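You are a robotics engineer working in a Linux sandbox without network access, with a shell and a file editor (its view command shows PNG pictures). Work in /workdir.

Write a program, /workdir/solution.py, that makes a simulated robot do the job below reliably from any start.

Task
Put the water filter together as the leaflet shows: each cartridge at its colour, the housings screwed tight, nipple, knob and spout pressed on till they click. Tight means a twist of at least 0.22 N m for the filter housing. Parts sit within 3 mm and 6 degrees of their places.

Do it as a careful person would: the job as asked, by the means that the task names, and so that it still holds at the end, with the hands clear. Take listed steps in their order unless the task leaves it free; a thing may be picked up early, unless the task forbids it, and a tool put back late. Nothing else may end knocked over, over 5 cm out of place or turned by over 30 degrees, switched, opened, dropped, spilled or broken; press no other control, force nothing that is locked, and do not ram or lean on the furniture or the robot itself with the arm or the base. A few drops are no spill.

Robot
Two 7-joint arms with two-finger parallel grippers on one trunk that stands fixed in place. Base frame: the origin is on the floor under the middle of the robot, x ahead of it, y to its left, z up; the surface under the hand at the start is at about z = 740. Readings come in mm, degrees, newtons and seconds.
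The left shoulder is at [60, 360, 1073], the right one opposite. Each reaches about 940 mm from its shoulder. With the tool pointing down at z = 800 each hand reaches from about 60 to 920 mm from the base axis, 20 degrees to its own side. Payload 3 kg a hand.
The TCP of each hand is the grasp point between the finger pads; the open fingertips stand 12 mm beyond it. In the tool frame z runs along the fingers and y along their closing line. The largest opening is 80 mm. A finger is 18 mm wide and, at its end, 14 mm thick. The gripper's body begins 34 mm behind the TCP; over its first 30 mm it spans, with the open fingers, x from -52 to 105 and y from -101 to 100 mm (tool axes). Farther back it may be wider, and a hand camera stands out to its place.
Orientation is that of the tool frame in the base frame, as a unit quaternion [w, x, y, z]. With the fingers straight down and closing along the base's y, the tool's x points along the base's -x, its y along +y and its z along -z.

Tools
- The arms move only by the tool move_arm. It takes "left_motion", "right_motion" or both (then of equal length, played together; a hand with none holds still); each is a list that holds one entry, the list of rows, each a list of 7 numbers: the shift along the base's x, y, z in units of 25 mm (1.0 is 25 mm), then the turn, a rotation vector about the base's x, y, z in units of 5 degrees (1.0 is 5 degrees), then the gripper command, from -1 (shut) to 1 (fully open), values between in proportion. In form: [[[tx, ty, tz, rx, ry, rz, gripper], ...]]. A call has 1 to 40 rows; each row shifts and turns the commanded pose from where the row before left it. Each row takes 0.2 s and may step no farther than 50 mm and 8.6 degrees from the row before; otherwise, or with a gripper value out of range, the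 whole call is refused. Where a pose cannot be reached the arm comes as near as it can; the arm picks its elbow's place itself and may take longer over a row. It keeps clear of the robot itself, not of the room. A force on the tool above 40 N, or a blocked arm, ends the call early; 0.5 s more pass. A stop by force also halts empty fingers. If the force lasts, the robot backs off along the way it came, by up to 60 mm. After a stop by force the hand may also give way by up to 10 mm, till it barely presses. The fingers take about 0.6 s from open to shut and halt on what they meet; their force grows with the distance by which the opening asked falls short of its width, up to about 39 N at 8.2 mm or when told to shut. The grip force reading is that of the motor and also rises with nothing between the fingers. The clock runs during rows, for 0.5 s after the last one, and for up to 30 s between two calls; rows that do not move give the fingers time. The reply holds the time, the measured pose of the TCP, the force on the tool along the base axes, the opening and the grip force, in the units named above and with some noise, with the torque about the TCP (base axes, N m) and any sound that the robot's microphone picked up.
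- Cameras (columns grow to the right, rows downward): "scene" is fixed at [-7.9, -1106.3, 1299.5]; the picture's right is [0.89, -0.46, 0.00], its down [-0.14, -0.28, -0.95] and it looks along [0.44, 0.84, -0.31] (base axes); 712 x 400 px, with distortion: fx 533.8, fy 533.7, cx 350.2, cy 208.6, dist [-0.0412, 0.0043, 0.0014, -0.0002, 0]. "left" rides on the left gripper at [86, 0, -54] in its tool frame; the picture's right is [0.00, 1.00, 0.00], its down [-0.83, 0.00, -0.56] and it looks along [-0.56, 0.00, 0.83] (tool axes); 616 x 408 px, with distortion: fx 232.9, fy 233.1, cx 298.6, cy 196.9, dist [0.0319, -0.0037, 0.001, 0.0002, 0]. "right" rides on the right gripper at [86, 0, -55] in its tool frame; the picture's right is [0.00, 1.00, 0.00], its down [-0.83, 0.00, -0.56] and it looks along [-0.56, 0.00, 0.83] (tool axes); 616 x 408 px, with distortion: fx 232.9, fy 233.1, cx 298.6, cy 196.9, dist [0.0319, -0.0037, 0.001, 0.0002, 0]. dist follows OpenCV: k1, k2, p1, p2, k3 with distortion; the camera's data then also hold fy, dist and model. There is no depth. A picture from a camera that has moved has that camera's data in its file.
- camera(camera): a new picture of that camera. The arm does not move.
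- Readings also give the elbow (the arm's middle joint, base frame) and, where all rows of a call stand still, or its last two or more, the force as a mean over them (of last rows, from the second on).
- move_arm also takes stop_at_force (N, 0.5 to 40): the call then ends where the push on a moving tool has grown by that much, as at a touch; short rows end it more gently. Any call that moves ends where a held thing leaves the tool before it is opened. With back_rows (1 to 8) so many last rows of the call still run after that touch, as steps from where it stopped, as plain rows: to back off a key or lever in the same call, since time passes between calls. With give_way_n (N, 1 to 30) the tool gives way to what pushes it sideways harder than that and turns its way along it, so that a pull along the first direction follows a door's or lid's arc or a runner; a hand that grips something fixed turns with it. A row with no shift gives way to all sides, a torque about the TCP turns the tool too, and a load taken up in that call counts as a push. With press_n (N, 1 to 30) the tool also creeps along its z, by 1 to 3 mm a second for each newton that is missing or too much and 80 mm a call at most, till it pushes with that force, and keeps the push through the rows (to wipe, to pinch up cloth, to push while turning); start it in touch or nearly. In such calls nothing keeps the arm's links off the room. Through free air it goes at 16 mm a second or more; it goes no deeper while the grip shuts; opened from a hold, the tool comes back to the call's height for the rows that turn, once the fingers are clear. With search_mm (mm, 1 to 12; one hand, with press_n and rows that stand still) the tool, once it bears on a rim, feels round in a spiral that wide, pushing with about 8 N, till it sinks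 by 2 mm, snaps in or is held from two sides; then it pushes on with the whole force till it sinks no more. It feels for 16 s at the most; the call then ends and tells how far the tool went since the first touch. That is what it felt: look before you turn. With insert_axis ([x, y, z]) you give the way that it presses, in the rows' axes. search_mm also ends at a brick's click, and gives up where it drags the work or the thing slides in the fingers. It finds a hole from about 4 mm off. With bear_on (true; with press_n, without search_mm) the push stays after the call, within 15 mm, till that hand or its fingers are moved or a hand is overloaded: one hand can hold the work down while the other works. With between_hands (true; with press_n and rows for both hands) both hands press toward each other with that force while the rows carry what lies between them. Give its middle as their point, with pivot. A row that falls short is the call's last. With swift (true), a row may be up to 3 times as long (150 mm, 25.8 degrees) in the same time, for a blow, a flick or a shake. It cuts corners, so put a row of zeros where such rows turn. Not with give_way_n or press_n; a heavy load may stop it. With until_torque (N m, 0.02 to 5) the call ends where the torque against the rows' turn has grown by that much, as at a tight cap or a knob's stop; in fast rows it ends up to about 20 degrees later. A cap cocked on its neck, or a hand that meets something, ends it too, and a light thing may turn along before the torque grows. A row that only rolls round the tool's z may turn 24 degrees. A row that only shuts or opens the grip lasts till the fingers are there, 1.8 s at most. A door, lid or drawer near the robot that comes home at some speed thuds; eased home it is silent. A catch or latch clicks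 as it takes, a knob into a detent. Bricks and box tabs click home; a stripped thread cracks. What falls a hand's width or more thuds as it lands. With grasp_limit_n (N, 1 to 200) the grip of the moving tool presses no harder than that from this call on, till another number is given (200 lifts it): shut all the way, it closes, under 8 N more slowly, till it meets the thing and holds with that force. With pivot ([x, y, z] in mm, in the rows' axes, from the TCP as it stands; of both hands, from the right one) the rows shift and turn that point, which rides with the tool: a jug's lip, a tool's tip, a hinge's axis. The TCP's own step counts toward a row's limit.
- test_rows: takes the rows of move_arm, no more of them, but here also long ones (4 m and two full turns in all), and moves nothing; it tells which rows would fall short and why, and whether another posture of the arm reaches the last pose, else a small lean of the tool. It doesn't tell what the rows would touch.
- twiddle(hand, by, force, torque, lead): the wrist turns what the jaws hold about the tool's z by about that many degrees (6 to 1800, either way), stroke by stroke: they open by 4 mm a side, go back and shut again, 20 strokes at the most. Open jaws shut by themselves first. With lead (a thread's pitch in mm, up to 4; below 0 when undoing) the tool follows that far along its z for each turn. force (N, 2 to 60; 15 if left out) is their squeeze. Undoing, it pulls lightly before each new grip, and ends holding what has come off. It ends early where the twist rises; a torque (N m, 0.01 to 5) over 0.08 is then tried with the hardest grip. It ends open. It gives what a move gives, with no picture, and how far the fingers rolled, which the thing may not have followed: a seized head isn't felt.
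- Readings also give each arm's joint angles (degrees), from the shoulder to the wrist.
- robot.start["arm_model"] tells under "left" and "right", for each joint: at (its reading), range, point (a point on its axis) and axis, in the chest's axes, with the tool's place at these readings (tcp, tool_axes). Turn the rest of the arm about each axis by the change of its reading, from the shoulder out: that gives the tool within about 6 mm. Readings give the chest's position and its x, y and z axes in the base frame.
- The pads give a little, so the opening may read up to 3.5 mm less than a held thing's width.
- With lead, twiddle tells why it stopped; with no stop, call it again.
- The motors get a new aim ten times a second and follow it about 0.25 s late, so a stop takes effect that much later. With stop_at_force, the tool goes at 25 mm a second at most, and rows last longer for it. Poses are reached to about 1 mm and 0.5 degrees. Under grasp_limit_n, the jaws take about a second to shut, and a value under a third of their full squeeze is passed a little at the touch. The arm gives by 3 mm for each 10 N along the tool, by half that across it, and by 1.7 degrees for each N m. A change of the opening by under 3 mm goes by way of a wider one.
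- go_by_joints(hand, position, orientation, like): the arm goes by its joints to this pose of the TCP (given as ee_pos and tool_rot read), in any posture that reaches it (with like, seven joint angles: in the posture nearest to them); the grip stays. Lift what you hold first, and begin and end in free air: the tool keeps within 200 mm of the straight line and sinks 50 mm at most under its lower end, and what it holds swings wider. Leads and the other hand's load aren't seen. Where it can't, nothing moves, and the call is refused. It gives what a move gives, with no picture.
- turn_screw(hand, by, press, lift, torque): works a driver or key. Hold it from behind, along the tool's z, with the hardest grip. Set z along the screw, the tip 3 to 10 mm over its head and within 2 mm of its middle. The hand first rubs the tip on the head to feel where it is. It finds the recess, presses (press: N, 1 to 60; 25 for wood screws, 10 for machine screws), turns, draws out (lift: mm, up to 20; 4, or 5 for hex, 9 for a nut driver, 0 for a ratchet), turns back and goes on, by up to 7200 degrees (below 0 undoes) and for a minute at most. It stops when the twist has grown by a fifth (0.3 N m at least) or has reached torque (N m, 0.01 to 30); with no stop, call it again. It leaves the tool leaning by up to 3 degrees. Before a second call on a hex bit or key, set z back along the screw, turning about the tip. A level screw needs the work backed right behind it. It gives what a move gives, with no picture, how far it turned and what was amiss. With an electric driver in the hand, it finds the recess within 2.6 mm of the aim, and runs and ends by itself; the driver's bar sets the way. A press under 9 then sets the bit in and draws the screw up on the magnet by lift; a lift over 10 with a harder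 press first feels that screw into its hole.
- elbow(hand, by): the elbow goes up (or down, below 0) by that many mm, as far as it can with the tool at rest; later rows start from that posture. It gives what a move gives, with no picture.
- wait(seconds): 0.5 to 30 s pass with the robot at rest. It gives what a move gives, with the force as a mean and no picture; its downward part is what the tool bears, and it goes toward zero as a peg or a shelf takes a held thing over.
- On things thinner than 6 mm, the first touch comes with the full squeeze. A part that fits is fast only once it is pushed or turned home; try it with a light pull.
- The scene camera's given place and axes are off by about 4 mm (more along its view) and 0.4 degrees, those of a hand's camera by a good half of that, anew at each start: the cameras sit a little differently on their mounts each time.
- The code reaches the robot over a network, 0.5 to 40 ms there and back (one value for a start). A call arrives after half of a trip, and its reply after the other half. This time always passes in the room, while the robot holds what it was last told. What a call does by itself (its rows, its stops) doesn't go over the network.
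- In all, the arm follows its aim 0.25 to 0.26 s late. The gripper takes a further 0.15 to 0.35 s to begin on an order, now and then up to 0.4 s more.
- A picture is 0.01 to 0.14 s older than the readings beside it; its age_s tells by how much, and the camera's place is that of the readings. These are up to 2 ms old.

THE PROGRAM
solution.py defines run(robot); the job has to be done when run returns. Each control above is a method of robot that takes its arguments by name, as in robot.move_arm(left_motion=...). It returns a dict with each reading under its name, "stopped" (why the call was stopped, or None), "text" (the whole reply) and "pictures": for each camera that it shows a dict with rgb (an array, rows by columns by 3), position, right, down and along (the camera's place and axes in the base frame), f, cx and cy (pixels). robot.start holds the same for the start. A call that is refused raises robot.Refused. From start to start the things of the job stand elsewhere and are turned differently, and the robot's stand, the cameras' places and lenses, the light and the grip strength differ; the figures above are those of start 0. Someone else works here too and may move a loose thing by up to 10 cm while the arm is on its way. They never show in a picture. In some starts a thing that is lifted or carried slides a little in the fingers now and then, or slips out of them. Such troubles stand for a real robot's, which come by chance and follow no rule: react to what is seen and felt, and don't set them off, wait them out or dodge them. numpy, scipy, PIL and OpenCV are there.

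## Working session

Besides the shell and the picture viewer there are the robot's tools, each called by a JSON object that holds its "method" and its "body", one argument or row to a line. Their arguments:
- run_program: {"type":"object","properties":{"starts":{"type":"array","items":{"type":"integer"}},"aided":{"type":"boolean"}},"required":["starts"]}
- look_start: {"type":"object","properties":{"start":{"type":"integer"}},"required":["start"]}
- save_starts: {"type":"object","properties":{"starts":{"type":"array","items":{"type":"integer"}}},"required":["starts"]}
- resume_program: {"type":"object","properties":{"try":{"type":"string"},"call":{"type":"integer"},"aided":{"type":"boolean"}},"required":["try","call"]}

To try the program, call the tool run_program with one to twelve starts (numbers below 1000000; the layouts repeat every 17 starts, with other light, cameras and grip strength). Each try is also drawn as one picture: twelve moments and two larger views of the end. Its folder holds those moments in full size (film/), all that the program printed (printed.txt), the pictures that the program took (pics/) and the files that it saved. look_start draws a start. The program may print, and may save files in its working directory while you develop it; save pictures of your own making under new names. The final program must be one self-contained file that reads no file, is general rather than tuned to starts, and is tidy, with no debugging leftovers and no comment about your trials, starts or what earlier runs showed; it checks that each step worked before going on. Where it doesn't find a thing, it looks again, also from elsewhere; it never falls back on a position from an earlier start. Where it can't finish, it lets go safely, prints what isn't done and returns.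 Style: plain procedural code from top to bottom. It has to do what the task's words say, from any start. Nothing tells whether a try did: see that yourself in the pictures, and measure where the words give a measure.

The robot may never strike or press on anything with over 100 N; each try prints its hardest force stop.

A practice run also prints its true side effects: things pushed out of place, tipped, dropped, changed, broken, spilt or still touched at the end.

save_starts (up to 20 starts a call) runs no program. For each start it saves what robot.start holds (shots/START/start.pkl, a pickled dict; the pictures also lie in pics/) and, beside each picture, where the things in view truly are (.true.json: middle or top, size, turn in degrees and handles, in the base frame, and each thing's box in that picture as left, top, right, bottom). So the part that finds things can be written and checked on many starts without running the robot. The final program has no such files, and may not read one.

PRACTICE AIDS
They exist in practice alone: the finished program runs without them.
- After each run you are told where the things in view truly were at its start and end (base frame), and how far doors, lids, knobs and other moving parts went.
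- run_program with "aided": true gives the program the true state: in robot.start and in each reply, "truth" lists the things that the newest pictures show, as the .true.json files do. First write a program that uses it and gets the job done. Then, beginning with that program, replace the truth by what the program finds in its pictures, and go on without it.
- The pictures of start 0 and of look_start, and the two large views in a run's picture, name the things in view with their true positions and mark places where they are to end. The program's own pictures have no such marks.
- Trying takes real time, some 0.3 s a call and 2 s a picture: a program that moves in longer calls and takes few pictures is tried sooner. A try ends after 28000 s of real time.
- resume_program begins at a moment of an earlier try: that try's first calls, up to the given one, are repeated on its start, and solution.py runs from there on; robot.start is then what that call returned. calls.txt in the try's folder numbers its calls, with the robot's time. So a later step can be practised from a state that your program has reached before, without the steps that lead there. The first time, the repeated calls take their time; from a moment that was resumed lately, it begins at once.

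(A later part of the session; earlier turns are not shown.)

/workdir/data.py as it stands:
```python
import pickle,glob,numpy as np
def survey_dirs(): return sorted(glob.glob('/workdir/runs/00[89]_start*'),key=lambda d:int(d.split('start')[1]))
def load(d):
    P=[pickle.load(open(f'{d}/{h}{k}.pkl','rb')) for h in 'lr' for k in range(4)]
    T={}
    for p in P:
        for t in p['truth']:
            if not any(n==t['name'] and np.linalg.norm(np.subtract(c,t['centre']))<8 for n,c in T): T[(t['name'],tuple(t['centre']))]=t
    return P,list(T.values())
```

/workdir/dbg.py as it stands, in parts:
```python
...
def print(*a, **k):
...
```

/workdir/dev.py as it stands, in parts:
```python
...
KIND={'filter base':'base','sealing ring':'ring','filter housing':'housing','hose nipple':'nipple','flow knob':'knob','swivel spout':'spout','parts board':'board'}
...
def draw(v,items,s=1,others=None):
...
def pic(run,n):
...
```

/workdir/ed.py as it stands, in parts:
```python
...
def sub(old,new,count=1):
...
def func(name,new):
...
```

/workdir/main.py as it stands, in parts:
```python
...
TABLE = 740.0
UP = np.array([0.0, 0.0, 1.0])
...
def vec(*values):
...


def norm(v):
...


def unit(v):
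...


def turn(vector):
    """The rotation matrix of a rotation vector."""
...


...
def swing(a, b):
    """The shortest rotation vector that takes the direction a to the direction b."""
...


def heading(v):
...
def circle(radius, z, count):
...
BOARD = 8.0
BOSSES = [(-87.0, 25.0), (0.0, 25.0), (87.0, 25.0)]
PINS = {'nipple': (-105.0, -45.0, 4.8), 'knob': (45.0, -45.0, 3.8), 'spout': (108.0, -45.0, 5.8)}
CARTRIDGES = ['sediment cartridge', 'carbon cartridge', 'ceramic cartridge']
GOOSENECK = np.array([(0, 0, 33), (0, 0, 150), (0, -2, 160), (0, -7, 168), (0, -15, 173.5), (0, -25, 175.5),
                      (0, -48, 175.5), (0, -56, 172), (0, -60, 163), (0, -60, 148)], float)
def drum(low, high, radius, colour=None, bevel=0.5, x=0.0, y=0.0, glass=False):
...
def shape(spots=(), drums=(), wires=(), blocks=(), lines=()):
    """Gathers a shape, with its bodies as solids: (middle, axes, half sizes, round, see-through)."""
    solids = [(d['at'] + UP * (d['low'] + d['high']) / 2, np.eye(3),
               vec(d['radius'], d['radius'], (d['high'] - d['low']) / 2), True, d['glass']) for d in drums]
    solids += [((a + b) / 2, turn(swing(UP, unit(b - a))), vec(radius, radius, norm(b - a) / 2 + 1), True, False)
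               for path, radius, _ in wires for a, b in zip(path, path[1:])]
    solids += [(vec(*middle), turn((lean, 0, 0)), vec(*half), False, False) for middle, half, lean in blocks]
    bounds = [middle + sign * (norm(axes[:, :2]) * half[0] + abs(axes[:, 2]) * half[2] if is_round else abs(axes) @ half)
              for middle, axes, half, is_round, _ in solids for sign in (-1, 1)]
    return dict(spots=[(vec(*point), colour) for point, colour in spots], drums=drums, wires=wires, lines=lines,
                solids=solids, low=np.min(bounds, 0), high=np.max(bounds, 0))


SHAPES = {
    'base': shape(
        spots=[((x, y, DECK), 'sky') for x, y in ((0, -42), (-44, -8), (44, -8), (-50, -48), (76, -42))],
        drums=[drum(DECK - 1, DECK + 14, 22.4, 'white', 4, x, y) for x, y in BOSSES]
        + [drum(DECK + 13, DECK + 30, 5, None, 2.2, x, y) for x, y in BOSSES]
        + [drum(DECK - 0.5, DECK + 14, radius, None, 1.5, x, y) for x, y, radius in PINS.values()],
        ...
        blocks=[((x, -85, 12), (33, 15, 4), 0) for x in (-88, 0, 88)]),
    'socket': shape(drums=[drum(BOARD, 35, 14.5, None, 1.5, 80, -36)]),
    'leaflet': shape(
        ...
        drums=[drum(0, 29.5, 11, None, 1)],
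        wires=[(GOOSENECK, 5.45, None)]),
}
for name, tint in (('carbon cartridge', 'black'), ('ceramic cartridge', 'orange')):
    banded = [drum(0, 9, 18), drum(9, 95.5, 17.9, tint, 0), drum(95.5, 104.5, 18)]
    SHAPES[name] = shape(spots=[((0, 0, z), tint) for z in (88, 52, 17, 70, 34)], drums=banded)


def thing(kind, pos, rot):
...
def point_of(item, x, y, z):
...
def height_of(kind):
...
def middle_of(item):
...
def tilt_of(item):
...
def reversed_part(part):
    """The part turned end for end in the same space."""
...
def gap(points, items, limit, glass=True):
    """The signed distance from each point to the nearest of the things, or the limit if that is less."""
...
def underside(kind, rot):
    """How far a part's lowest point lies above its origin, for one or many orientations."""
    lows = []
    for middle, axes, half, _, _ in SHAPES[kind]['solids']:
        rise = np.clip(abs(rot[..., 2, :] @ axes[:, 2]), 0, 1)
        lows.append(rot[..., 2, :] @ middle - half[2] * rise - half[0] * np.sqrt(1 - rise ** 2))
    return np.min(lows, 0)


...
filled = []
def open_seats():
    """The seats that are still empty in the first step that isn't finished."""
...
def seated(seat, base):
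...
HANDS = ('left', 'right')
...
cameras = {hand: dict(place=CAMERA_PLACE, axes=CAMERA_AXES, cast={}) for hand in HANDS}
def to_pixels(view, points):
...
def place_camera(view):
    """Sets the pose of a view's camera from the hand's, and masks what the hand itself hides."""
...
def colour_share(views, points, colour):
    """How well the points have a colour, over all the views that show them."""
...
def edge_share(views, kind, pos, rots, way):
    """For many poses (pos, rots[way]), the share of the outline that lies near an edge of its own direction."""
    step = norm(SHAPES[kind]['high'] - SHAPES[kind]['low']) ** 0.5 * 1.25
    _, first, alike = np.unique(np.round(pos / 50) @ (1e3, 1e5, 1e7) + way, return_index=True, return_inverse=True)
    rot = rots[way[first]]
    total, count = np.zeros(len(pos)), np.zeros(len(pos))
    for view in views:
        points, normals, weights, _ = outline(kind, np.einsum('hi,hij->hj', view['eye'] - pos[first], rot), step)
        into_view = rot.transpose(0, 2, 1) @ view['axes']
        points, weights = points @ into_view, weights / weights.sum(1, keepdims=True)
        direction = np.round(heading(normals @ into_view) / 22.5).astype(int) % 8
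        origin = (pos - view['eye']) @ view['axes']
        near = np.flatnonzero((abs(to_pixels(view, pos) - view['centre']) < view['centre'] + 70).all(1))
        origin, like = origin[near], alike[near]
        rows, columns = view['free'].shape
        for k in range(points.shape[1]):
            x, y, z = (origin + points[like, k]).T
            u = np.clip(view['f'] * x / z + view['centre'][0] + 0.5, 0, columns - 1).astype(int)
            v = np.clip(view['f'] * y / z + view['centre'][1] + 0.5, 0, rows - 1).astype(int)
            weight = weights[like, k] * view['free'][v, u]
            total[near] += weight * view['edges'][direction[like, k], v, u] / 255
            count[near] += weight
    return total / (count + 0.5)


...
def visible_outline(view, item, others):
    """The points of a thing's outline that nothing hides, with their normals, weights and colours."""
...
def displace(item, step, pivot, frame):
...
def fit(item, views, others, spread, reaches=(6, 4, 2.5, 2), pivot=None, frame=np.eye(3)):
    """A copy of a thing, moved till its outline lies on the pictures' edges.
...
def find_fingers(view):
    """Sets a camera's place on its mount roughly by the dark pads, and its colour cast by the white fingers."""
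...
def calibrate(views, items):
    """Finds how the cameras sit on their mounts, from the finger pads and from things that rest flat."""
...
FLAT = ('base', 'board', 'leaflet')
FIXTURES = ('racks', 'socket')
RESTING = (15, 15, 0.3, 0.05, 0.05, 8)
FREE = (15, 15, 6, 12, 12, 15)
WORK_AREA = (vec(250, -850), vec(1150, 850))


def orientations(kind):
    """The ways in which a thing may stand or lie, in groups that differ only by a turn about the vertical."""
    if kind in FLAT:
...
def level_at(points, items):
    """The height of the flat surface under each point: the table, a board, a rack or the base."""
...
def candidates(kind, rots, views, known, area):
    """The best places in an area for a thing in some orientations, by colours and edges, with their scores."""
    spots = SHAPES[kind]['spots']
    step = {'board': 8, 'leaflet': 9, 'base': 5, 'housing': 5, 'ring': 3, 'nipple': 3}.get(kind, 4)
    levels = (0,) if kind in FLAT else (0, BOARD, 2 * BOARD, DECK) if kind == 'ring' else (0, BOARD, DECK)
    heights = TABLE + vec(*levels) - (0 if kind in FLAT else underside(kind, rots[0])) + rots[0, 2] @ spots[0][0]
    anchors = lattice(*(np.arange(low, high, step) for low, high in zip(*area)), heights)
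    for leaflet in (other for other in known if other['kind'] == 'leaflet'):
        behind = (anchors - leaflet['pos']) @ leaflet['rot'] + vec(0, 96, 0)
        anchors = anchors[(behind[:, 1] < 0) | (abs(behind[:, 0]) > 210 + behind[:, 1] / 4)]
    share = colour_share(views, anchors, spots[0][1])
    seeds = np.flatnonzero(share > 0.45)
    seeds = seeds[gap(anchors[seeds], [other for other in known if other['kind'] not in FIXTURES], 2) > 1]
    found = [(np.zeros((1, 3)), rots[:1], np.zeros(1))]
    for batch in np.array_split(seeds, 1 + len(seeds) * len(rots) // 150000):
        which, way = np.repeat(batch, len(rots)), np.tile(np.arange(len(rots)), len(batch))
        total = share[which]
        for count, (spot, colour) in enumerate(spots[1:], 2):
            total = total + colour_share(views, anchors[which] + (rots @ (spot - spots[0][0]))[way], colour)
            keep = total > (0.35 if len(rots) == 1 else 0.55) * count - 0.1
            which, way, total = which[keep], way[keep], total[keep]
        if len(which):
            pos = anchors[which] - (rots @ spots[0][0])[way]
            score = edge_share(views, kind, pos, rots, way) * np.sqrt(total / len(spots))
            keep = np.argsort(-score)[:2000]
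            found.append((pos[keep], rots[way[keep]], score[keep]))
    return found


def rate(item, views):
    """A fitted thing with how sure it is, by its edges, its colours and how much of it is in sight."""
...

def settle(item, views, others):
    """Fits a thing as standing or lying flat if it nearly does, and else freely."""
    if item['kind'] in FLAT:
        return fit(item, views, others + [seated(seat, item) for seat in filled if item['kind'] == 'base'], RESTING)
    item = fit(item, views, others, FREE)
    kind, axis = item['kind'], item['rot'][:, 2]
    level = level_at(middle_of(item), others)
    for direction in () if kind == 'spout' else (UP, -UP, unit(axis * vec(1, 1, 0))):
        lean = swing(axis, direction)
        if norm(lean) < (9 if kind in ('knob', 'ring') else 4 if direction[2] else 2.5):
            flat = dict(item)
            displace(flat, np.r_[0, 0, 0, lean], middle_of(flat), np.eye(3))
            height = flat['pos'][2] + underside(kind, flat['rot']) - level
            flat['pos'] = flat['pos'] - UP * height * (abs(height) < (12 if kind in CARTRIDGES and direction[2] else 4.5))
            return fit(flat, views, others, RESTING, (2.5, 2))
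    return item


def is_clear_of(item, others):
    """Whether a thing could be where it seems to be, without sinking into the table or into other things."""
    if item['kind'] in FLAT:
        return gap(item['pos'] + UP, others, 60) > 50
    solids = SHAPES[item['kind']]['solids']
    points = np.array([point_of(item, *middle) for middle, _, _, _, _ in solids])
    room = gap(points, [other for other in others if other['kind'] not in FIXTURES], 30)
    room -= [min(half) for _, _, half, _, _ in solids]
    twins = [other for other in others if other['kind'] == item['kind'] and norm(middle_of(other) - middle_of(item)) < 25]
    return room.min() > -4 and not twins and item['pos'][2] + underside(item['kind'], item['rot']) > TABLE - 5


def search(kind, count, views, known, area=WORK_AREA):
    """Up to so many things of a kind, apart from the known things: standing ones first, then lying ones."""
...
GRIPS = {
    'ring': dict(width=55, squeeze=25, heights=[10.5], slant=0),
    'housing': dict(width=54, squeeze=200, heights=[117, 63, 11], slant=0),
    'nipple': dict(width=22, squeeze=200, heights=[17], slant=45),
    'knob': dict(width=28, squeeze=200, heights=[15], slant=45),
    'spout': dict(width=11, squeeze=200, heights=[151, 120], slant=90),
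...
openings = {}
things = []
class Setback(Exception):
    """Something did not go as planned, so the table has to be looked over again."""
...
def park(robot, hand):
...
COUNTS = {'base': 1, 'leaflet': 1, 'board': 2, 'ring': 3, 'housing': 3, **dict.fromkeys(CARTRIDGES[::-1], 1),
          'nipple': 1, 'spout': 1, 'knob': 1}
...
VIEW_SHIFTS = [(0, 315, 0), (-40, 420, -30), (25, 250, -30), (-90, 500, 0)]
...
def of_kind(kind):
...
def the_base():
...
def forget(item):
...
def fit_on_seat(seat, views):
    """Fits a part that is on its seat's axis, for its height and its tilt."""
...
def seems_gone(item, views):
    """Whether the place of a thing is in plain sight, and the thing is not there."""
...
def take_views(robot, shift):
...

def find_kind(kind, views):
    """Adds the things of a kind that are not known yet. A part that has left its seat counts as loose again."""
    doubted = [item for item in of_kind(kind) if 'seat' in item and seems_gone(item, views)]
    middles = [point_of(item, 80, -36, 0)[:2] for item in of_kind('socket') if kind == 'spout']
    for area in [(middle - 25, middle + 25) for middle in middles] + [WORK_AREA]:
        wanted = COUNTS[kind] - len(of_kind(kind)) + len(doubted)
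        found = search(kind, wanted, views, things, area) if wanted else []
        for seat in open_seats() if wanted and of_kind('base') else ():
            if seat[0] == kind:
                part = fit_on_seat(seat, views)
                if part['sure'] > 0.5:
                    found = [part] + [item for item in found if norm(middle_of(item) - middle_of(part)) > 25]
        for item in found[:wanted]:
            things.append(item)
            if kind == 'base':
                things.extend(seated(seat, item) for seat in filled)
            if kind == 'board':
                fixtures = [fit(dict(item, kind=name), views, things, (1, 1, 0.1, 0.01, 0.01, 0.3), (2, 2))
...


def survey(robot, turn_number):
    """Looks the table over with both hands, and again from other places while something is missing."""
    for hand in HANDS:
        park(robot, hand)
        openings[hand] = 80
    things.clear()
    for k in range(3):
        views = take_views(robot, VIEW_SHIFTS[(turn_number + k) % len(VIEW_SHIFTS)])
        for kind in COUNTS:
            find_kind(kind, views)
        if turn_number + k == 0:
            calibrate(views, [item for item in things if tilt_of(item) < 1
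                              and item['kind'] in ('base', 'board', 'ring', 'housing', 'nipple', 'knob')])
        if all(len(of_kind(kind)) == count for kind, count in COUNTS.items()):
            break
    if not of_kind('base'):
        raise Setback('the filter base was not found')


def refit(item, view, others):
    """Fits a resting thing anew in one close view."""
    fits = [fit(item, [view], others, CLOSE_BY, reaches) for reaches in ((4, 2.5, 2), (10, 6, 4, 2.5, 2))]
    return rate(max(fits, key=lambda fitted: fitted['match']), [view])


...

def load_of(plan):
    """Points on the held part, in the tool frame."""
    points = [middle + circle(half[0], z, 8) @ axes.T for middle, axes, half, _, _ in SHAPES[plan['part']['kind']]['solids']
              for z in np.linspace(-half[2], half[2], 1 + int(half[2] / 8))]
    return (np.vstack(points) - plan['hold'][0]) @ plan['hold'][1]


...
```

View /workdir/v/x.png

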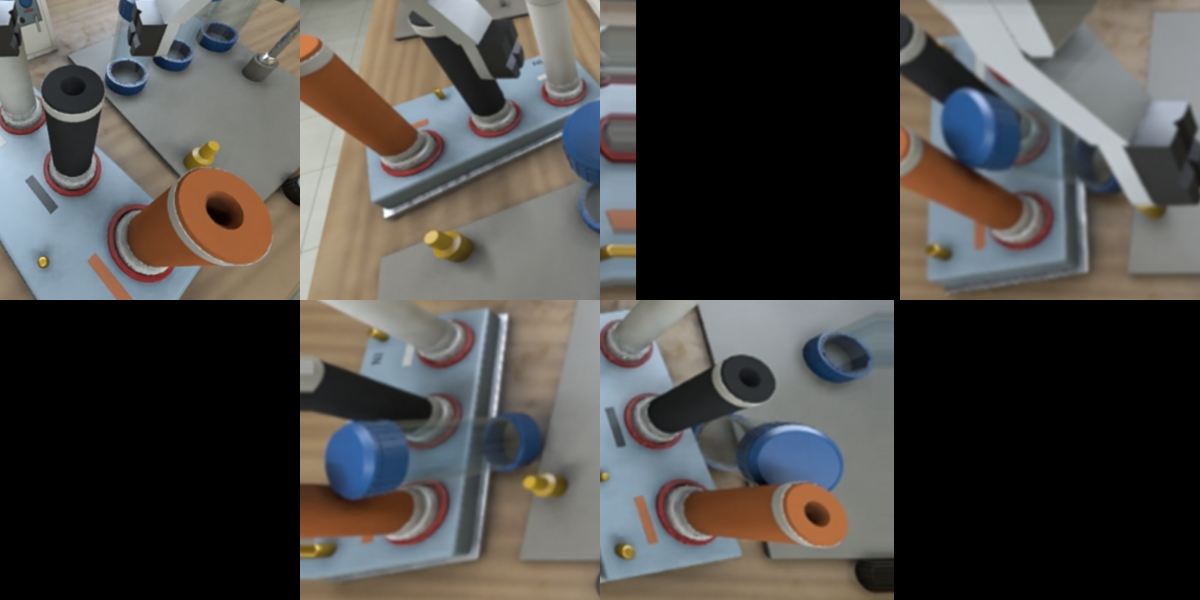

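```bash
cd /workdir && cat > ctx.sh <<'EOF'
#!/bin/bash
# ctx.sh run pattern before after
grep -v "^    #" runs/$1/log.txt | grep -m${5:-1} "$2" -B$3 -A$4 | awk '/pic [0-9]/{printf "[%s]",$3; next}{print}' | cut -c1-${W:-330}
EOF
chmod +x ctx.sh; W=520 ./ctx.sh 016_start23 SURVEY 1 0 2; echo; W=520 ./ctx.sh 016_start25 SURVEY 1 0 2;  ./ctx.sh 016_start25 "no longer" 3 0; echo; ./ctx.sh 016_start35 "does not look" 9 0; W=520 ./ctx.sh 016_start35 SURVEY 0 1 3 | tail -5; echo; ./ctx.sh 016_start28 "knob is no longer" 4 0
```

```text
[8]SURVEY 0 bas [662 82 740] t0 0.73 | lea [893 133 740] t0 0.72 | boa [603 445 739] t0 0.62 | boa [608 -215 740] t0 0.61 | rin [527 540 756] t0 0.74 | rin [519 451 756] t0 0.72 | rin [512 364 756] t0 0.72 | hou [682 -248 747] t0 0.65 | hou [693 -127 747] t0 0.64 | hou [531 -400 740] t0 0.61 | cer [614 447 748] t0 0.65 | car [684 555 748] t0 0.69 | sed [798 -49 778] t90 0.60 | nip [478 -87 748] t0 0.66 | spo [574 -295 748] t1 0.66 | kno [466 -256 748] t0 0.85
--
[33]SURVEY 5 bas [661 82 740] t0 0.71 | lea [894 132 740] t0 0.75 | boa [608 -214 740] t0 0.62 | boa [603 445 739] t0 0.61 | hou [682 -248 748] t0 0.70 | hou [531 -401 739] t0 0.69 | hou [590 -150 748] t0 0.68 | sed [488 160 740] t0 0.55 | nip [478 -87 748] t0 0.67 | spo [573 -294 749] t1 0.58 | kno [466 -256 748] t0 0.85

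[8]SURVEY 0 bas [636 44 739] t0 0.74 | lea [859 94 740] t0 0.75 | boa [558 -266 739] t0 0.66 | boa [557 364 739] t0 0.62 | rin [472 453 756] t0 0.74 | rin [472 277 756] t0 0.73 | rin [472 364 756] t0 0.72 | hou [623 -441 740] t0 0.66 | hou [737 -236 768] t90 0.66 | hou [620 -274 869] t180 0.58 | cer [645 420 748] t0 0.74 | car [745 488 740] t0 0.80 | sed [520 129 758] t90 0.79 | nip [563 -209 748] t0 0.67 | spo [523 -349 748] t2 0.59 | kno [489 -268 748] t29 0.79
--
[34]SURVEY 5 bas [636 44 740] t0 0.77 | lea [859 94 740] t0 0.78 | boa [557 364 739] t0 0.71 | boa [557 -265 739] t0 0.64 | hou [623 -441 740] t0 0.72 | hou [619 -273 748] t0 0.71 | hou [737 -235 768] t90 0.70 | sed [438 47 740] t0 0.60 | nip [563 -210 748] t0 0.70 | spo [523 -346 747] t1 0.65 | kno [488 -261 748] t0 0.86
 inhand shift[-1.7 0.0 0.6] turn[0.0 7.5 -0.2] m0.83 err[1.5 4.6 -1.3] truetilt180 yaw-99.0
CARRY #110 real334 sediment cartridge right c0.0 h86 [440 60 826] lean0 yaw83 -> [609 -42 872] lean0 yaw85 ('sediment cartridge', -87.0, 25.0, 46.0)
[26]PRINT Looking again: the sediment cartridge is no longer where it was | last fit sedimen [437.8 48.5 740.0] t0.0 m0.80 s1.0 sure0.00 err[-0.2 0.5 0.2] truetilt180 yaw-100.0

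CARRY #37 real95 ring left c6.2 h13 [606 410 770] lean0 yaw-34 -> [748 71 784] lean0 yaw-32 ('ring', 87.0, 25.0, 32.0)
[12] close ring [605.9 410.2 756.6] t0.0 m0.73 s1.0 sure0.59 err[-0.1 -0.8 1.2] truetilt0 yaw-100.0 moved [0.1 -0.1 0.1]
[13] inhand shift[-0.4 0.0 -0.3] turn[0.1 0.2 -0.1] m0.59 err[-0.0 -0.4 0.6] truetilt2 yaw-97.0
 base base [661.1 45.0 739.3] t0.0 m0.71 s0.5 sure0.43 err[0.1 0.0 -0.7] truetilt0 yaw0.0 h0.5
[14] base base [661.1 45.1 739.3] t0.0 m0.83 s0.6 sure0.59 err[0.1 0.1 -0.7] truetilt0 yaw0.0 h0.3
 onseat ring [747.6 71.0 775.9] t0.0 m0.72 s0.8 sure0.48 err[-0.4 -0.0 4.4] truetilt0 yaw-97.0 off [-0.4 0.3 4.6]
PRINT Looking again: the ring does not look right on its seat | last fit ring [747.1 71.3 780.8] t1.4 m0.36 s0.8 sure0.00 err[-0.9 0.3 9.4] truetilt0 yaw-97.0
SURVEY 1 bas [661 46 740] t0 0.76 | lea [1025 114 740] t0 0.71 | boa [697 -231 740] t0 0.66 | boa [691 396 739] t0 0.65 | rin [748 71 772] t0 0.58 | rin [591 323 756] t0 0.76 | hou [716 -206 748] t0 0.74 | hou [754 -319 748] t0 0.68 | hou [835 -116 768] t90 0.66 | cer [723 432 748] t0 0.76 | car [790 542 758] t90 0.78 | sed [678 325 748] t0 0.69 | nip [628 -113 748] t0 0.79 | spo [650 -303 743] t2 0.62 | kno [524 -123 754] t90 0.69
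CARRY #69 real158 ring left c-19.0 h13 [748 71 785] lean0 yaw-64 -> [748 71 785] lean0 yaw-67 ('ring', 87.0, 25.0, 32.0)
--
SURVEY 6 bas [661 46 740] t0 0.84 | lea [1025 111 740] t0 0.78 | boa [690 396 739] t0 0.72 | boa [696 -231 739] t0 0.64 | hou [717 -206 747] t0 0.74 | hou [835 -115 768] t90 0.65 | hou [749 -310 747] t0 0.65 | nip [628 -113 748] t0 0.75 | spo [650 -305 748] t1 0.74 | kno [525 -123 754] t90 0.74
CARRY #195 real479 housing right c1.2 h117 [749 -310 864] lean0 yaw46 -> [574 70 894] lean0 yaw43 ('housing', -87.0, 25.0, 37.0)

[53] close knob [633.2 -252.9 747.9] t0.0 m0.97 s1.0 sure0.78 err[0.2 0.1 -0.1] truetilt0 yaw75.0 moved [-0.9 0.6 0.0]
CARRY #258 real847 knob left c15.3 h21 [632 -251 769] lean15 yaw-62 -> [708 -1 793] lean15 yaw53 ('knob', 45.0, -45.0, 32.0)
[54]PRINT Looking again: the knob is no longer where it was | last fit knob [640.5 -250.8 747.9] t0.0 m0.12 s1.0 sure0.78 err[-34.5 -7.8 -0.1] truetilt0 yaw77.0
```

```bash
cd /workdir && ./ctx.sh 016_start33 "base was not found" 26 0 | cut -c1-200; cat > t17.py <<'EOF'
from dev import *
run,n=sys.argv[1],int(sys.argv[2])
views=[pic(run,k)[1] for k in range(n,n+8)]
M.things.clear()
old=M.rate
def rate(i,v):
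    r=old(i,v); print(r['pos'],round(M.heading(r['rot'][:,0])),'m%.2f s%.2f sure%.2f'%(r['match'],r['seen'],r['sure']),np.array([M.colour_share(v,M.point_of(i,*s),c) for s,c in M.SHAPES[i['kind']]['spots']])); return r
M.rate=rate
M.search('base',1,views,[])
print(M.cameras['left']['cast'],M.cameras['right']['cast'])
rate(M.settle(M.thing('base',(682,89,740),M.turn((0,0,-171))),views,[]),views)
EOF
```

```text
 base base [681.9 89.5 740.3] t0.0 m0.66 s0.4 sure0.29 err[-0.2 -0.5 0.3] truetilt0 yaw-171.0 h-171.2
PRINT Looking again: the housing did not go over the cartridge | last fit base [681.9 89.5 740.3] t0.0 m0.66 s0.4 sure0.24 err[-0.2 -0.5 0.3] truetilt0 yaw-171.0
[86][87][88][89][90][91][92][93][94][95][96][97][98][99][100][101][102][103][104][105][106][107][108][109]PRINT Looking again: the filter base was not found | last fit carbon  [962.9 324.6 761.2] t49.
```

```bash
cd /workdir && export OMP_NUM_THREADS=1; for n in 86 102; do python3 t17.py 016_start33 $n; done; python3 vw.py 016_start33 102,103,104,105,106,107,108,109 682,89,780 170
```

```text
[684.68  84.82 740.22] -169 m0.48 s1.60 sure0.39 [0.51 0.59 0.54 0.56 0.59]
[686.91  63.34 740.  ] -3 m0.25 s1.38 sure0.16 [0.05 0.69 0.74 0.47 0.28]
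[751.8  138.36 739.97] -22 m0.10 s1.31 sure0.07 [0.59 0.47 0.64 0.32 0.57]
[768.04 101.92 740.06] -166 m0.27 s1.47 sure0.13 [0.74 0.12 0.35 0.05 0.47]
[662.68 141.58 740.02] -7 m0.16 s1.32 sure0.13 [0.59 0.83 0.47 0.32 0.59]
[686.59  80.49 740.04] -165 m0.37 s1.61 sure0.32 [0.52 0.58 0.78 0.56 0.59]
[603.07  56.91 740.  ] 114 m0.11 s1.32 sure0.09 [0.75 0.47 0.59 0.84 0.53]
{'red': -0.05109292268753052, 'blue': 0.015822947025299072, 'warm': -0.06691586971282959} {'red': -0.03389239311218262, 'blue': 0.009011685848236084, 'warm': -0.0429040789604187}
[683.08  88.61 740.22] -171 m0.74 s1.60 sure0.53 [0.47 0.55 0.32 0.56 0.59]
[682.91  88.53 740.27] -171 m0.79 s1.93 sure0.70 [0.62 0.89 0.32 0.63 0.74]
[682.83  88.56 740.28] -171 m0.76 s2.01 sure0.67 [0.62 0.89 0.32 0.63 0.74]
[765.46 100.48 740.03] -166 m0.26 s1.88 sure0.20 [0.78 0.38 0.77 0.09 0.56]
[688.57  70.94 740.07] 178 m0.27 s1.66 sure0.24 [0.56 0.86 0.59 0.89 0.56]
[679.12  64.88 740.01] -4 m0.21 s1.44 sure0.17 [0.41 0.62 0.61 0.86 0.25]
[680.86 160.26 740.09] 2 m0.16 s1.90 sure0.12 [0.56 0.06 0.78 0.4  0.81]
[742.17 154.22 740.07] -9 m0.19 s1.97 sure0.15 [0.89 0.69 0.27 0.56 0.3 ]
{'red': -0.05109292268753052, 'blue': 0.015822947025299072, 'warm': -0.06691586971282959} {'red': -0.03389239311218262, 'blue': 0.009011685848236084, 'warm': -0.0429040789604187}
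[682.91  88.57 740.29] -171 m0.79 s1.98 sure0.70 [0.62 0.89 0.32 0.63 0.74]
[('filter base', [682.0, 90.0, 771.0], 0, -171.0)]
```

View /workdir/v/x.png

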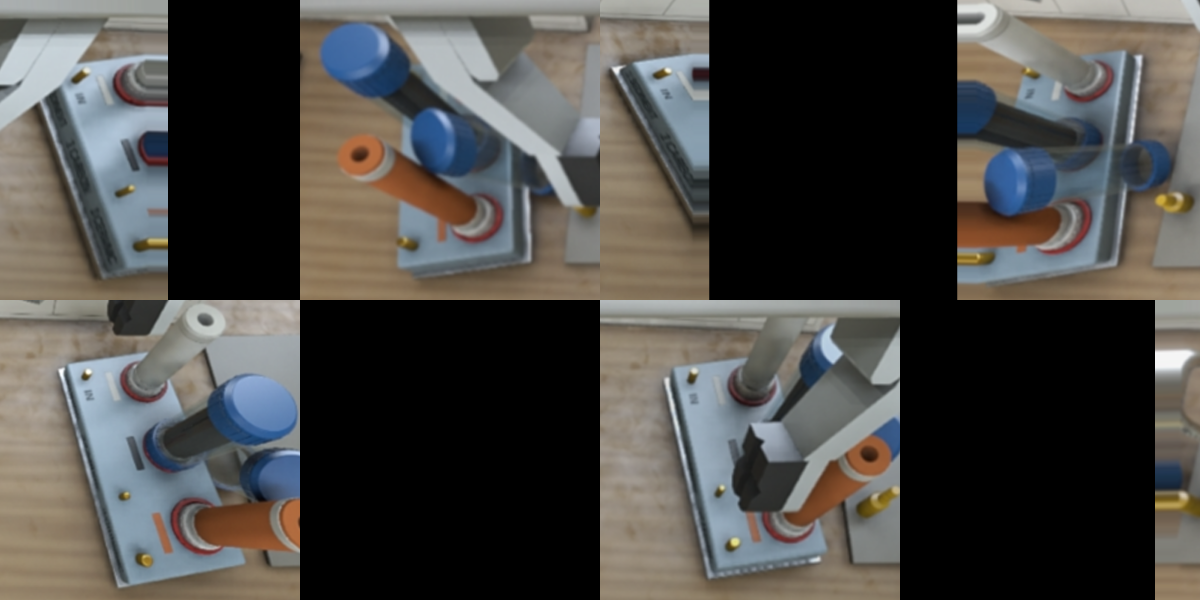

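```bash
cd /workdir && export OMP_NUM_THREADS=1; W=300 ./ctx.sh 016_start22 "left the tool" 2 60 | cut -c1-330; ls runs/015_start4/p*.pkl | tail -1
```

```text
[48] close spout [565.3 -398.6 748.4] t0.9 m0.77 s0.7 sure0.58 err[-0.0 -0.5 0.5] truetilt1 yaw-86.0 moved [0.5 0.1 -0.0]
PRINT Looking again: a move was stopped: stopped in row 12 (right hand): the held thing left the tool; the commanded pose is now the measured one | last fit spout [563.8 -397.5 748.4] t0.8 m0.79 s0.8 sure0.67 err[-1.2 0.2 0.6] truetilt1 yaw-86.0
[49][50][51][52][53][54][55][56][57][58][59][60][61][62][63][64][65][66][67][68][69][70][71][72]SURVEY 11 bas [539 -14 740] t0 0.69 | lea [926 25 740] t0 0.71 | boa [594 -316 739] t0 0.68 | boa [577 320 739] t0 0.67
PRINT Looking again: no spout was found that can be brought to its seat | last fit knob [489.6 -54.0 771.8] t0.0 m0.96 s3.3 sure0.00 err[0.6 -1.0 -0.2] truetilt0 yaw-173.0
[73][74][75][76][77][78][79][80]SURVEY 11 bas [539 -14 740] t0 0.77 | lea [926 29 740] t0 0.75 | boa [577 321 739] t0 0.72 | boa [595 -317 739] t0 0.71 | spo [494 241 743] t4 0.41
CARRY #346 real1176 spout left c0.3 h151 [495 252 894] lean4 yaw-92 -> [483 -117 923] lean0 yaw-186 ('spout', 108.0, -45.0, 32.0)
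[81]PRINT Looking again: the spout is no longer where it was | last fit spout [493.3 241.0 743.5] t4.3 m0.34 s0.8 sure0.41 err[68.1 337.7 115.8] truetilt93 yaw-140.0
[82][83][84][85][86][87][88][89][90][91][92][93][94][95][96][97][98][99][100][101][102][103]
runs/015_start4/p098.pkl
```

```bash
cd /workdir && export OMP_NUM_THREADS=1; python3 - <<'EOF'
from dev import *
ims=[]
for run,n in (('016_start22',78),('016_start22',80),('015_start4',98),('016_start22',79)):
    p,v=pic(run,n); ims.append(draw(v,[M.thing('spout',(494,241,743),M.turn((0,0,0)))][:0]))
cv2.imwrite('v/x.png',np.vstack([np.hstack(ims[:2]),np.hstack(ims[2:])]))
EOF
tail -5 runs/015_start4/log.txt | cut -c1-200
```

```text
  File "solution.py", line 1552, in _limit
    if _count[0] > _MAXSURVEY: raise SystemError('too many surveys')
                               ^^^^^^^^^^^^^^^^^^^^^^^^^^^^^^^^^^^^^
SystemError: too many surveys
```

View /workdir/v/x.png

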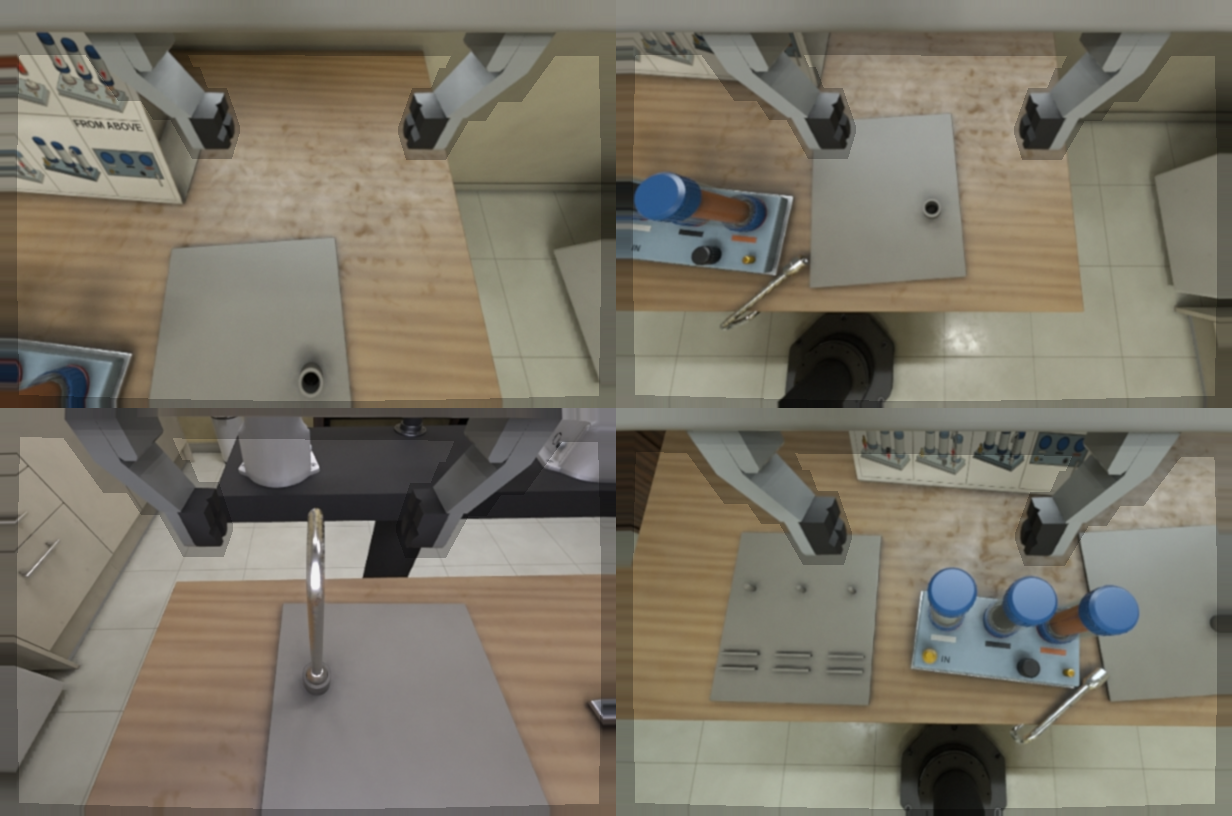

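```bash
cd /workdir && cp -r src src_016 && cat > e2.py <<'EOF'
from ed import *
# shapes
sub("""        wires=[(GOOSENECK, 5.45, None)]),
""","""        wires=[(GOOSENECK, 5.45, None)]),
    'stem': shape(
        spots=[((0, 0, z), 'shiny') for z in (80, 10, 150, 45, 115)],
        drums=[drum(0, 29.5, 11, None, 1)],
        wires=[(GOOSENECK[:2], 5.45, None)]),
""")
sub("""    \"\"\"Gathers a shape, with its bodies as solids: (middle, axes, half sizes, round, see-through).\"\"\"""",
    """    \"\"\"Gathers a shape, with points on its skin and its bodies as solids: (middle, axes, half sizes, round, glass).\"\"\"""")
sub("""    return dict(spots=[(vec(*point), colour) for point, colour in spots], drums=drums, wires=wires, lines=lines,
                solids=solids, low""","""    skin = [middle + circle(half[0], z, 12) @ axes.T for middle, axes, half, _, _ in solids
            for z in np.linspace(-half[2], half[2], 1 + int(half[2] / 5))]
    return dict(spots=[(vec(*point), colour) for point, colour in spots], drums=drums, wires=wires, lines=lines,
                solids=solids, skin=np.vstack(skin), low""")
func('load_of','''
def load_of(plan):
    """Points on the held part, in the tool frame."""
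    return (SHAPES[plan['part']['kind']]['skin'] - plan['hold'][0]) @ plan['hold'][1]
''')
sub("(1e3, 1e5, 1e7)","(1e6, 1e8, 1e10)")
# search
sub("""WORK_AREA = (vec(250, -850), vec(1150, 850))
""","""WORK_AREA = (vec(250, -850), vec(1150, 850))
YAWS = {'base': range(0, 360, 4), 'board': range(-180, 0, 4), 'leaflet': range(-130, -50, 3), 'spout': range(0, 360, 12)}
TILTS = {'ring': (15, 90), 'knob': (22.5, 90), 'nipple': (15, 180), 'housing': (11.25, 180), 'stem': (7.5, 135),
         **dict.fromkeys(CARTRIDGES, (10, 90))}
""")
func('orientations','''
def orientations(kind, manner):
    """The ways in which a thing may stand, lie or lean, in groups that differ only by a turn about the vertical."""
    if kind in YAWS:
        return [turn(np.outer(YAWS[kind], UP))]
    step, most = TILTS[kind]
    groups = []
    for tilt in np.arange(0, most + 1, step):
        if manner == ('leaning' if tilt % 90 else 'lying' if tilt else 'standing'):
            yaws = np.linspace(0, 360, 1 + int(359 * np.sin(np.radians(tilt)) / step), endpoint=False)
            groups.append(turn(np.outer(yaws[yaws < (180 if tilt == most == 90 else 360)], UP)) @ turn((0, tilt, 0)))
    return groups
''')
sub("""    return found


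def rate(""","""    return tuple(np.concatenate(column) for column in zip(*found))


def add_goosenecks(views, pos, rots, score):
    \"\"\"Makes places for the whole spout from the best places for its stem.\"\"\"
    best = np.argsort(-score)[:800]
    rots = (rots[best, None] @ orientations('spout', 'standing')[0]).reshape(-1, 3, 3)
    pos = np.repeat(pos[best], len(rots) // len(best), 0)
    return pos, rots, edge_share(views, 'spout', pos, rots, np.arange(len(rots)))


def rate(""")
func('settle','''
def settle(item, views, others):
    """Fits a thing as standing or lying flat if it nearly does, and else freely."""
    kind = item['kind']
    if kind in FLAT:
        return fit(item, views, others + [seated(seat, item) for seat in filled if kind == 'base'], RESTING, (8, 6, 4, 4, 2.5, 2))
    item = fit(item, views, others, FREE, (7, 5, 4, 2.5, 2))
    axis, level = item['rot'][:, 2], level_at(middle_of(item), others)
    lean = min((swing(axis, direction) for direction in (UP, -UP, unit(axis * vec(1, 1, 0) + 1e-6))), key=norm)
    slight = 9 if kind in ('knob', 'ring') else 4 if abs(axis[2]) > 0.7 else 2.5
    if kind == 'spout' or norm(lean) > 4 * slight:
        return item
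    flat = dict(item)
    displace(flat, np.r_[0, 0, 0, lean], middle_of(flat), np.eye(3))
    height = flat['pos'][2] + underside(kind, flat['rot']) - level
    flat['pos'] = flat['pos'] - UP * height * (abs(height) < (12 if kind in CARTRIDGES and abs(axis[2]) > 0.7 else 4.5))
    flat = fit(flat, views, others, RESTING, (4, 2.5, 2))
    return flat if norm(lean) < slight or flat['match'] > item['match'] - 0.02 else item


def is_borne(item, others):
    """Whether a thing touches the table or other things so that they could hold it up."""
    skin = SHAPES[item['kind']]['skin'] @ item['rot'].T + item['pos']
    feet = skin[np.minimum(gap(skin, others, 6), skin[:, 2] - TABLE) < 5] - middle_of(item)
    return item['kind'] in FLAT or (feet @ circle(1, 0, 12).T).max(0, initial=-99).min() > -10
''')
sub("""    return room.min() > -4 and not twins and item['pos'][2] + underside(item['kind'], item['rot']) > TABLE - 5
""","""    lowest = item['pos'][2] + (0 if item['kind'] == 'spout' else underside(item['kind'], item['rot']))
    return room.min() > -4 and not twins and lowest > TABLE - 5
""")
func('search','''
def search(kind, manner, count, views, known, area=WORK_AREA):
    """Fits the likeliest places of so many things of a kind that stand, lie or lean, apart from the known things."""
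    if kind == 'spout' and manner != 'standing':
        rough = [add_goosenecks(views, *candidates('stem', rots, views, known, area)) for rots in orientations('stem', manner)]
    else:
        rough = [candidates(kind, rots, views, known, area) for rots in orientations(kind, manner)]
    pos, rot, score = (np.concatenate(column) for column in zip(*rough))
    tips = pos + rot @ SHAPES[kind]['low'] if kind in YAWS else pos + rot[:, :, 2] * height_of(kind)
    fitted = []
    for _ in range(4 + 3 * count + 5 * (manner == 'leaning')):
        best = score.argmax()
        if score[best] < 0.12:
            break
        fitted.append(rate(settle(thing(kind, pos[best], rot[best]), views, known), views))
        if kind == 'housing' and fitted[-1]['sure'] > 0.3:
            fitted.append(rate(settle(reversed_part(fitted[-1]), views, known), views))
        score[(norm(pos - pos[best]) < 7.5) & (norm(tips - tips[best]) < 7.5)] = 0
        score[norm(pos + tips - pos[best] - tips[best]) < 70] *= 0.75
    return fitted
''')
func('find_kind','''
def guesses_for(kind, manner, count, views, former):
    """Fits things of a kind where they were last seen and on their seats, or wherever they may rest in a manner."""
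    if manner == 'as before':
        fitted = [rate(settle(thing(kind, item['pos'], item['rot']), views, things), views)
                  for item in former if item['kind'] == kind]
        for socket in of_kind('socket') if kind == 'spout' else ():
            middle = point_of(socket, *SOCKET)[:2]
            fitted += search(kind, 'standing', count, views, things, (middle - 25, middle + 25))
        return fitted + [fit_on_seat(seat, views) for seat in open_seats() if seat[0] == kind]
    return search(kind, manner, count, views, things)


def add_thing(item, views):
    """Adds a thing to the known ones, with what is fixed on it."""
    things.append(item)
    if item['kind'] == 'base':
        things.extend(seated(seat, item) for seat in filled)
    if item['kind'] == 'board':
        fixtures = [fit(dict(item, kind=name), views, things, (1, 1, 0.1, 0.01, 0.01, 0.3), (2, 2)) for name in FIXTURES]
        things.append(max(fixtures, key=lambda fixture: fixture['match']))


def find_kinds(kinds, manners, views, former, doubted=()):
    """Adds the things that aren't known yet: sure ones at once, less sure ones when all manners are tried."""
    def wanted(kind):
        return COUNTS[kind] - len(of_kind(kind)) + sum(item['kind'] == kind for item in doubted)

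    def merit(item):
        return item['sure'] * (1 if is_borne(item, things) else 0.65)

    guesses = {kind: [] for kind in kinds}
    for manner in manners + (None,):
        for kind in filter(wanted, kinds):
            guesses[kind] += guesses_for(kind, manner, wanted(kind), views, former) if manner else []
            least = {'spout': 0.5, 'ring': 0.5, 'knob': 0.8}.get(kind, 0.56) if manner else 0.4
            for item in sorted(guesses[kind], key=merit, reverse=True):
                if wanted(kind) and merit(item) > least and is_clear_of(item, things):
                    add_thing(item, views)


def find_parts(views, former):
    """Finds the loose parts. A part that has left its seat counts as loose again."""
    doubted = [item for item in things if 'seat' in item and seems_gone(item, views)]
    find_kinds([kind for kind in COUNTS if kind in GRIPS], ('as before', 'standing', 'lying', 'leaning'), views, former, doubted)
    for item in doubted:
        if len(of_kind(item['kind'])) > COUNTS[item['kind']]:
            filled.remove(item['seat'])
            forget(item)
    for seat in open_seats():
        home = seated(seat, the_base())
        for item in of_kind(seat[0]) if seat[0] in CARTRIDGES + ['ring'] else ():
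            if norm(item['pos'] - home['pos']) < 2 and tilt_of(item) < 3:
                filled.append(seat)
                item.update(home)
''')
func('survey','''
def survey(robot, turn_number):
    """Looks the table over with both hands, and again from other places while something is missing."""
    for hand in HANDS:
        park(robot, hand)
        openings[hand] = 80
    former = [item for item in things if 'seat' not in item]
    things.clear()
    for k in range(3):
        views = take_views(robot, VIEW_SHIFTS[(turn_number + k) % len(VIEW_SHIFTS)])
        find_kinds(FLAT, ('as before', 'standing'), views, former)
        if not of_kind('base'):
            continue
        if turn_number + k == 0:
            calibrate(views, of_kind('base') + of_kind('board'))
        find_parts(views, former)
        if turn_number + k == 0:
            calibrate(views, [item for item in things if tilt_of(item) < 1
                              and item['kind'] in ('base', 'board', 'ring', 'housing', 'nipple', 'knob')])
        if all(len(of_kind(kind)) == count for kind, count in COUNTS.items()):
            break
    if not of_kind('base'):
        raise Setback('the filter base was not found')
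''')
sub("'socket': shape(drums=[drum(BOARD, 35, 14.5, None, 1.5, 80, -36)]),","'socket': shape(drums=[drum(BOARD, 35, 14.5, None, 1.5, *SOCKET[:2])]),")
sub("""BOSSES = [(""","""SOCKET = (80.0, -36.0, BOARD)
BOSSES = [(""")
EOF
python3 e2.py; cat > t18.py <<'EOF'
# survey replay: run:firstpic[:f]
from dev import *
from multiprocessing import Pool
def err(i,T):
    T=[t for t in T if KIND.get(t['name'],t['name'])==i['kind']]
    if not T: return 999,0
    c=M.point_of(i,0,-28*(i['kind']=='spout'),M.height_of(i['kind'])/2); t=min(T,key=lambda t:M.norm(c-t['centre']))
    d=abs(M.tilt_of(i)-t['tilt'])
    if i['kind'] in M.CARTRIDGES+['ring','knob']: d=min(d,abs(180-M.tilt_of(i)-t['tilt']))
    return M.norm(c-t['centre']),d
def one(a):
    run,n,*f=a.split(':'); n=int(n); t0=time.time()
    ps=[pic(run,k) for k in range(n,n+8)]; views=[v for p,v in ps]; T=[t for p,v in ps for t in p['truth'] or []]; former=[]
    if n==1:
        for v in views[:2]: M.find_fingers(v)
        M.calibrate(views,[])
    elif f:
        fl=list(M.filled); former=[i for i in pic(run,int(f[0]))[0]['things'] if 'seat' not in i]; M.filled[:]=fl
    M.things.clear(); M.find_kinds(M.FLAT,('as before','standing'),views,former)
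    if not M.of_kind('base'): return a+' NO BASE'
    if n==1: M.calibrate(views,M.of_kind('base')+M.of_kind('board'))
    M.find_parts(views,former)
    if n==1: M.calibrate(views,[i for i in M.things if M.tilt_of(i)<1 and i['kind'] in ('base','board','ring','housing','nipple','knob')])
    pickle.dump((M.things,M.filled),open(f'v/sv_{run}_{n}.pkl','wb'))
    s=f'{a} {time.time()-t0:.0f}s '+' '.join(f'MISSING {k}' for k,c in M.COUNTS.items() if len(M.of_kind(k))<c)
    for i in M.things:
        if i['kind'] in M.GRIPS and 'seat' not in i:
            e,d=err(i,T)
            if e>2.5 or d>3 or i['sure']<.56 or 3<M.tilt_of(i)%90<87 or not M.is_borne(i,[o for o in M.things if o is not i]): s+=f" | {i['kind'][:4]} t{M.tilt_of(i):.0f} {i['sure']:.2f} e{e:.0f} d{d:.0f}"+' unborne'*(not M.is_borne(i,[o for o in M.things if o is not i]))
    return s
if __name__=='__main__':
    with Pool(2) as P:
        for s in P.imap(one,sys.argv[1:]): print(s,flush=True)
EOF
export OMP_NUM_THREADS=1; timeout 570 python3 t18.py 016_start33:30:29 016_start22:49:48 016_start22:73:48 016_start33:86:29 016_start23:1 016_start25:1 016_start22:57:48 016_start33:38:29
```

```text
016_start33:30:29 10s  | hous t26 0.63 e1 d0
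016_start22:49:48 123s  | spou t94 0.48 e4 d1
016_start22:73:48 132s  | spou t100 0.43 e451 d7
016_start33:86:29 12s  | hous t153 0.49 e2 d127
016_start23:1 18s  | sedi t90 0.66 e360 d90
016_start25:1 20s 
016_start22:57:48 127s  | spou t95 0.44 e448 d2
016_start33:38:29 11s  | hous t26 0.68 e2 d0
```

```bash
cd /workdir && cat > vs.py <<'EOF'
# show a found thing of a replayed survey in its best views: run:n:kind ...
from dev import *
rows=[]
for a in sys.argv[1:]:
    run,n,kind=a.split(':'); n=int(n); th,fl=pickle.load(open(f'v/sv_{run}_{n}.pkl','rb'))
    it=min([i for i in th if i['kind'].startswith(kind) and 'seat' not in i],key=lambda i:i['sure']); print(it['pos'],it['rot'][:,2],it['match'],it['seen'])
    vs=[pic(run,k)[1] for k in range(n,n+8)]
    if n==1: pic(run,9); [M.place_camera(v) for v in vs]
    vs=sorted(vs,key=lambda v:-M.visible_outline(v,it,th)[4])[:4]; ims=[]; c=M.middle_of(it); r=M.height_of(it['kind'])*.5+35
    for v in vs:
        u=M.to_pixels(v,c); s=150/(r*v['f']/((c-v['eye'])@v['axes'][:,2]))
        im=cv2.warpAffine(np.clip(v['image'],0,255).astype(np.uint8)[...,::-1].copy(),np.array([[-s,0,150+s*u[0]],[0,-s,150+s*u[1]]]),(300,300),flags=cv2.INTER_CUBIC)
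        for q in M.to_pixels(v,M.visible_outline(v,it,th)[0]): cv2.circle(im,tuple(np.round((150-s*(q-u))*16).astype(int).tolist()),14,(0,255,0),-1,cv2.LINE_AA,4)
        ims.append(im)
    rows.append(np.hstack(ims))
cv2.imwrite('v/x.png',np.vstack(rows))
EOF
export OMP_NUM_THREADS=1; python3 vs.py 016_start22:49:spo 016_start22:73:spo 016_start23:1:sed
```

```text
[ 478.31 -190.65  756.06] [-0.63  0.78 -0.08] 0.5256117094380313 2.8608372825821258
[818.53 122.81 752.55] [ 0.13 -0.98 -0.18] 0.46086762819017396 3.5730189107592536
[796.45 -75.01 778.23] [ 0.03  1.   -0.  ] 0.6892589780268535 5.852289380328025
```

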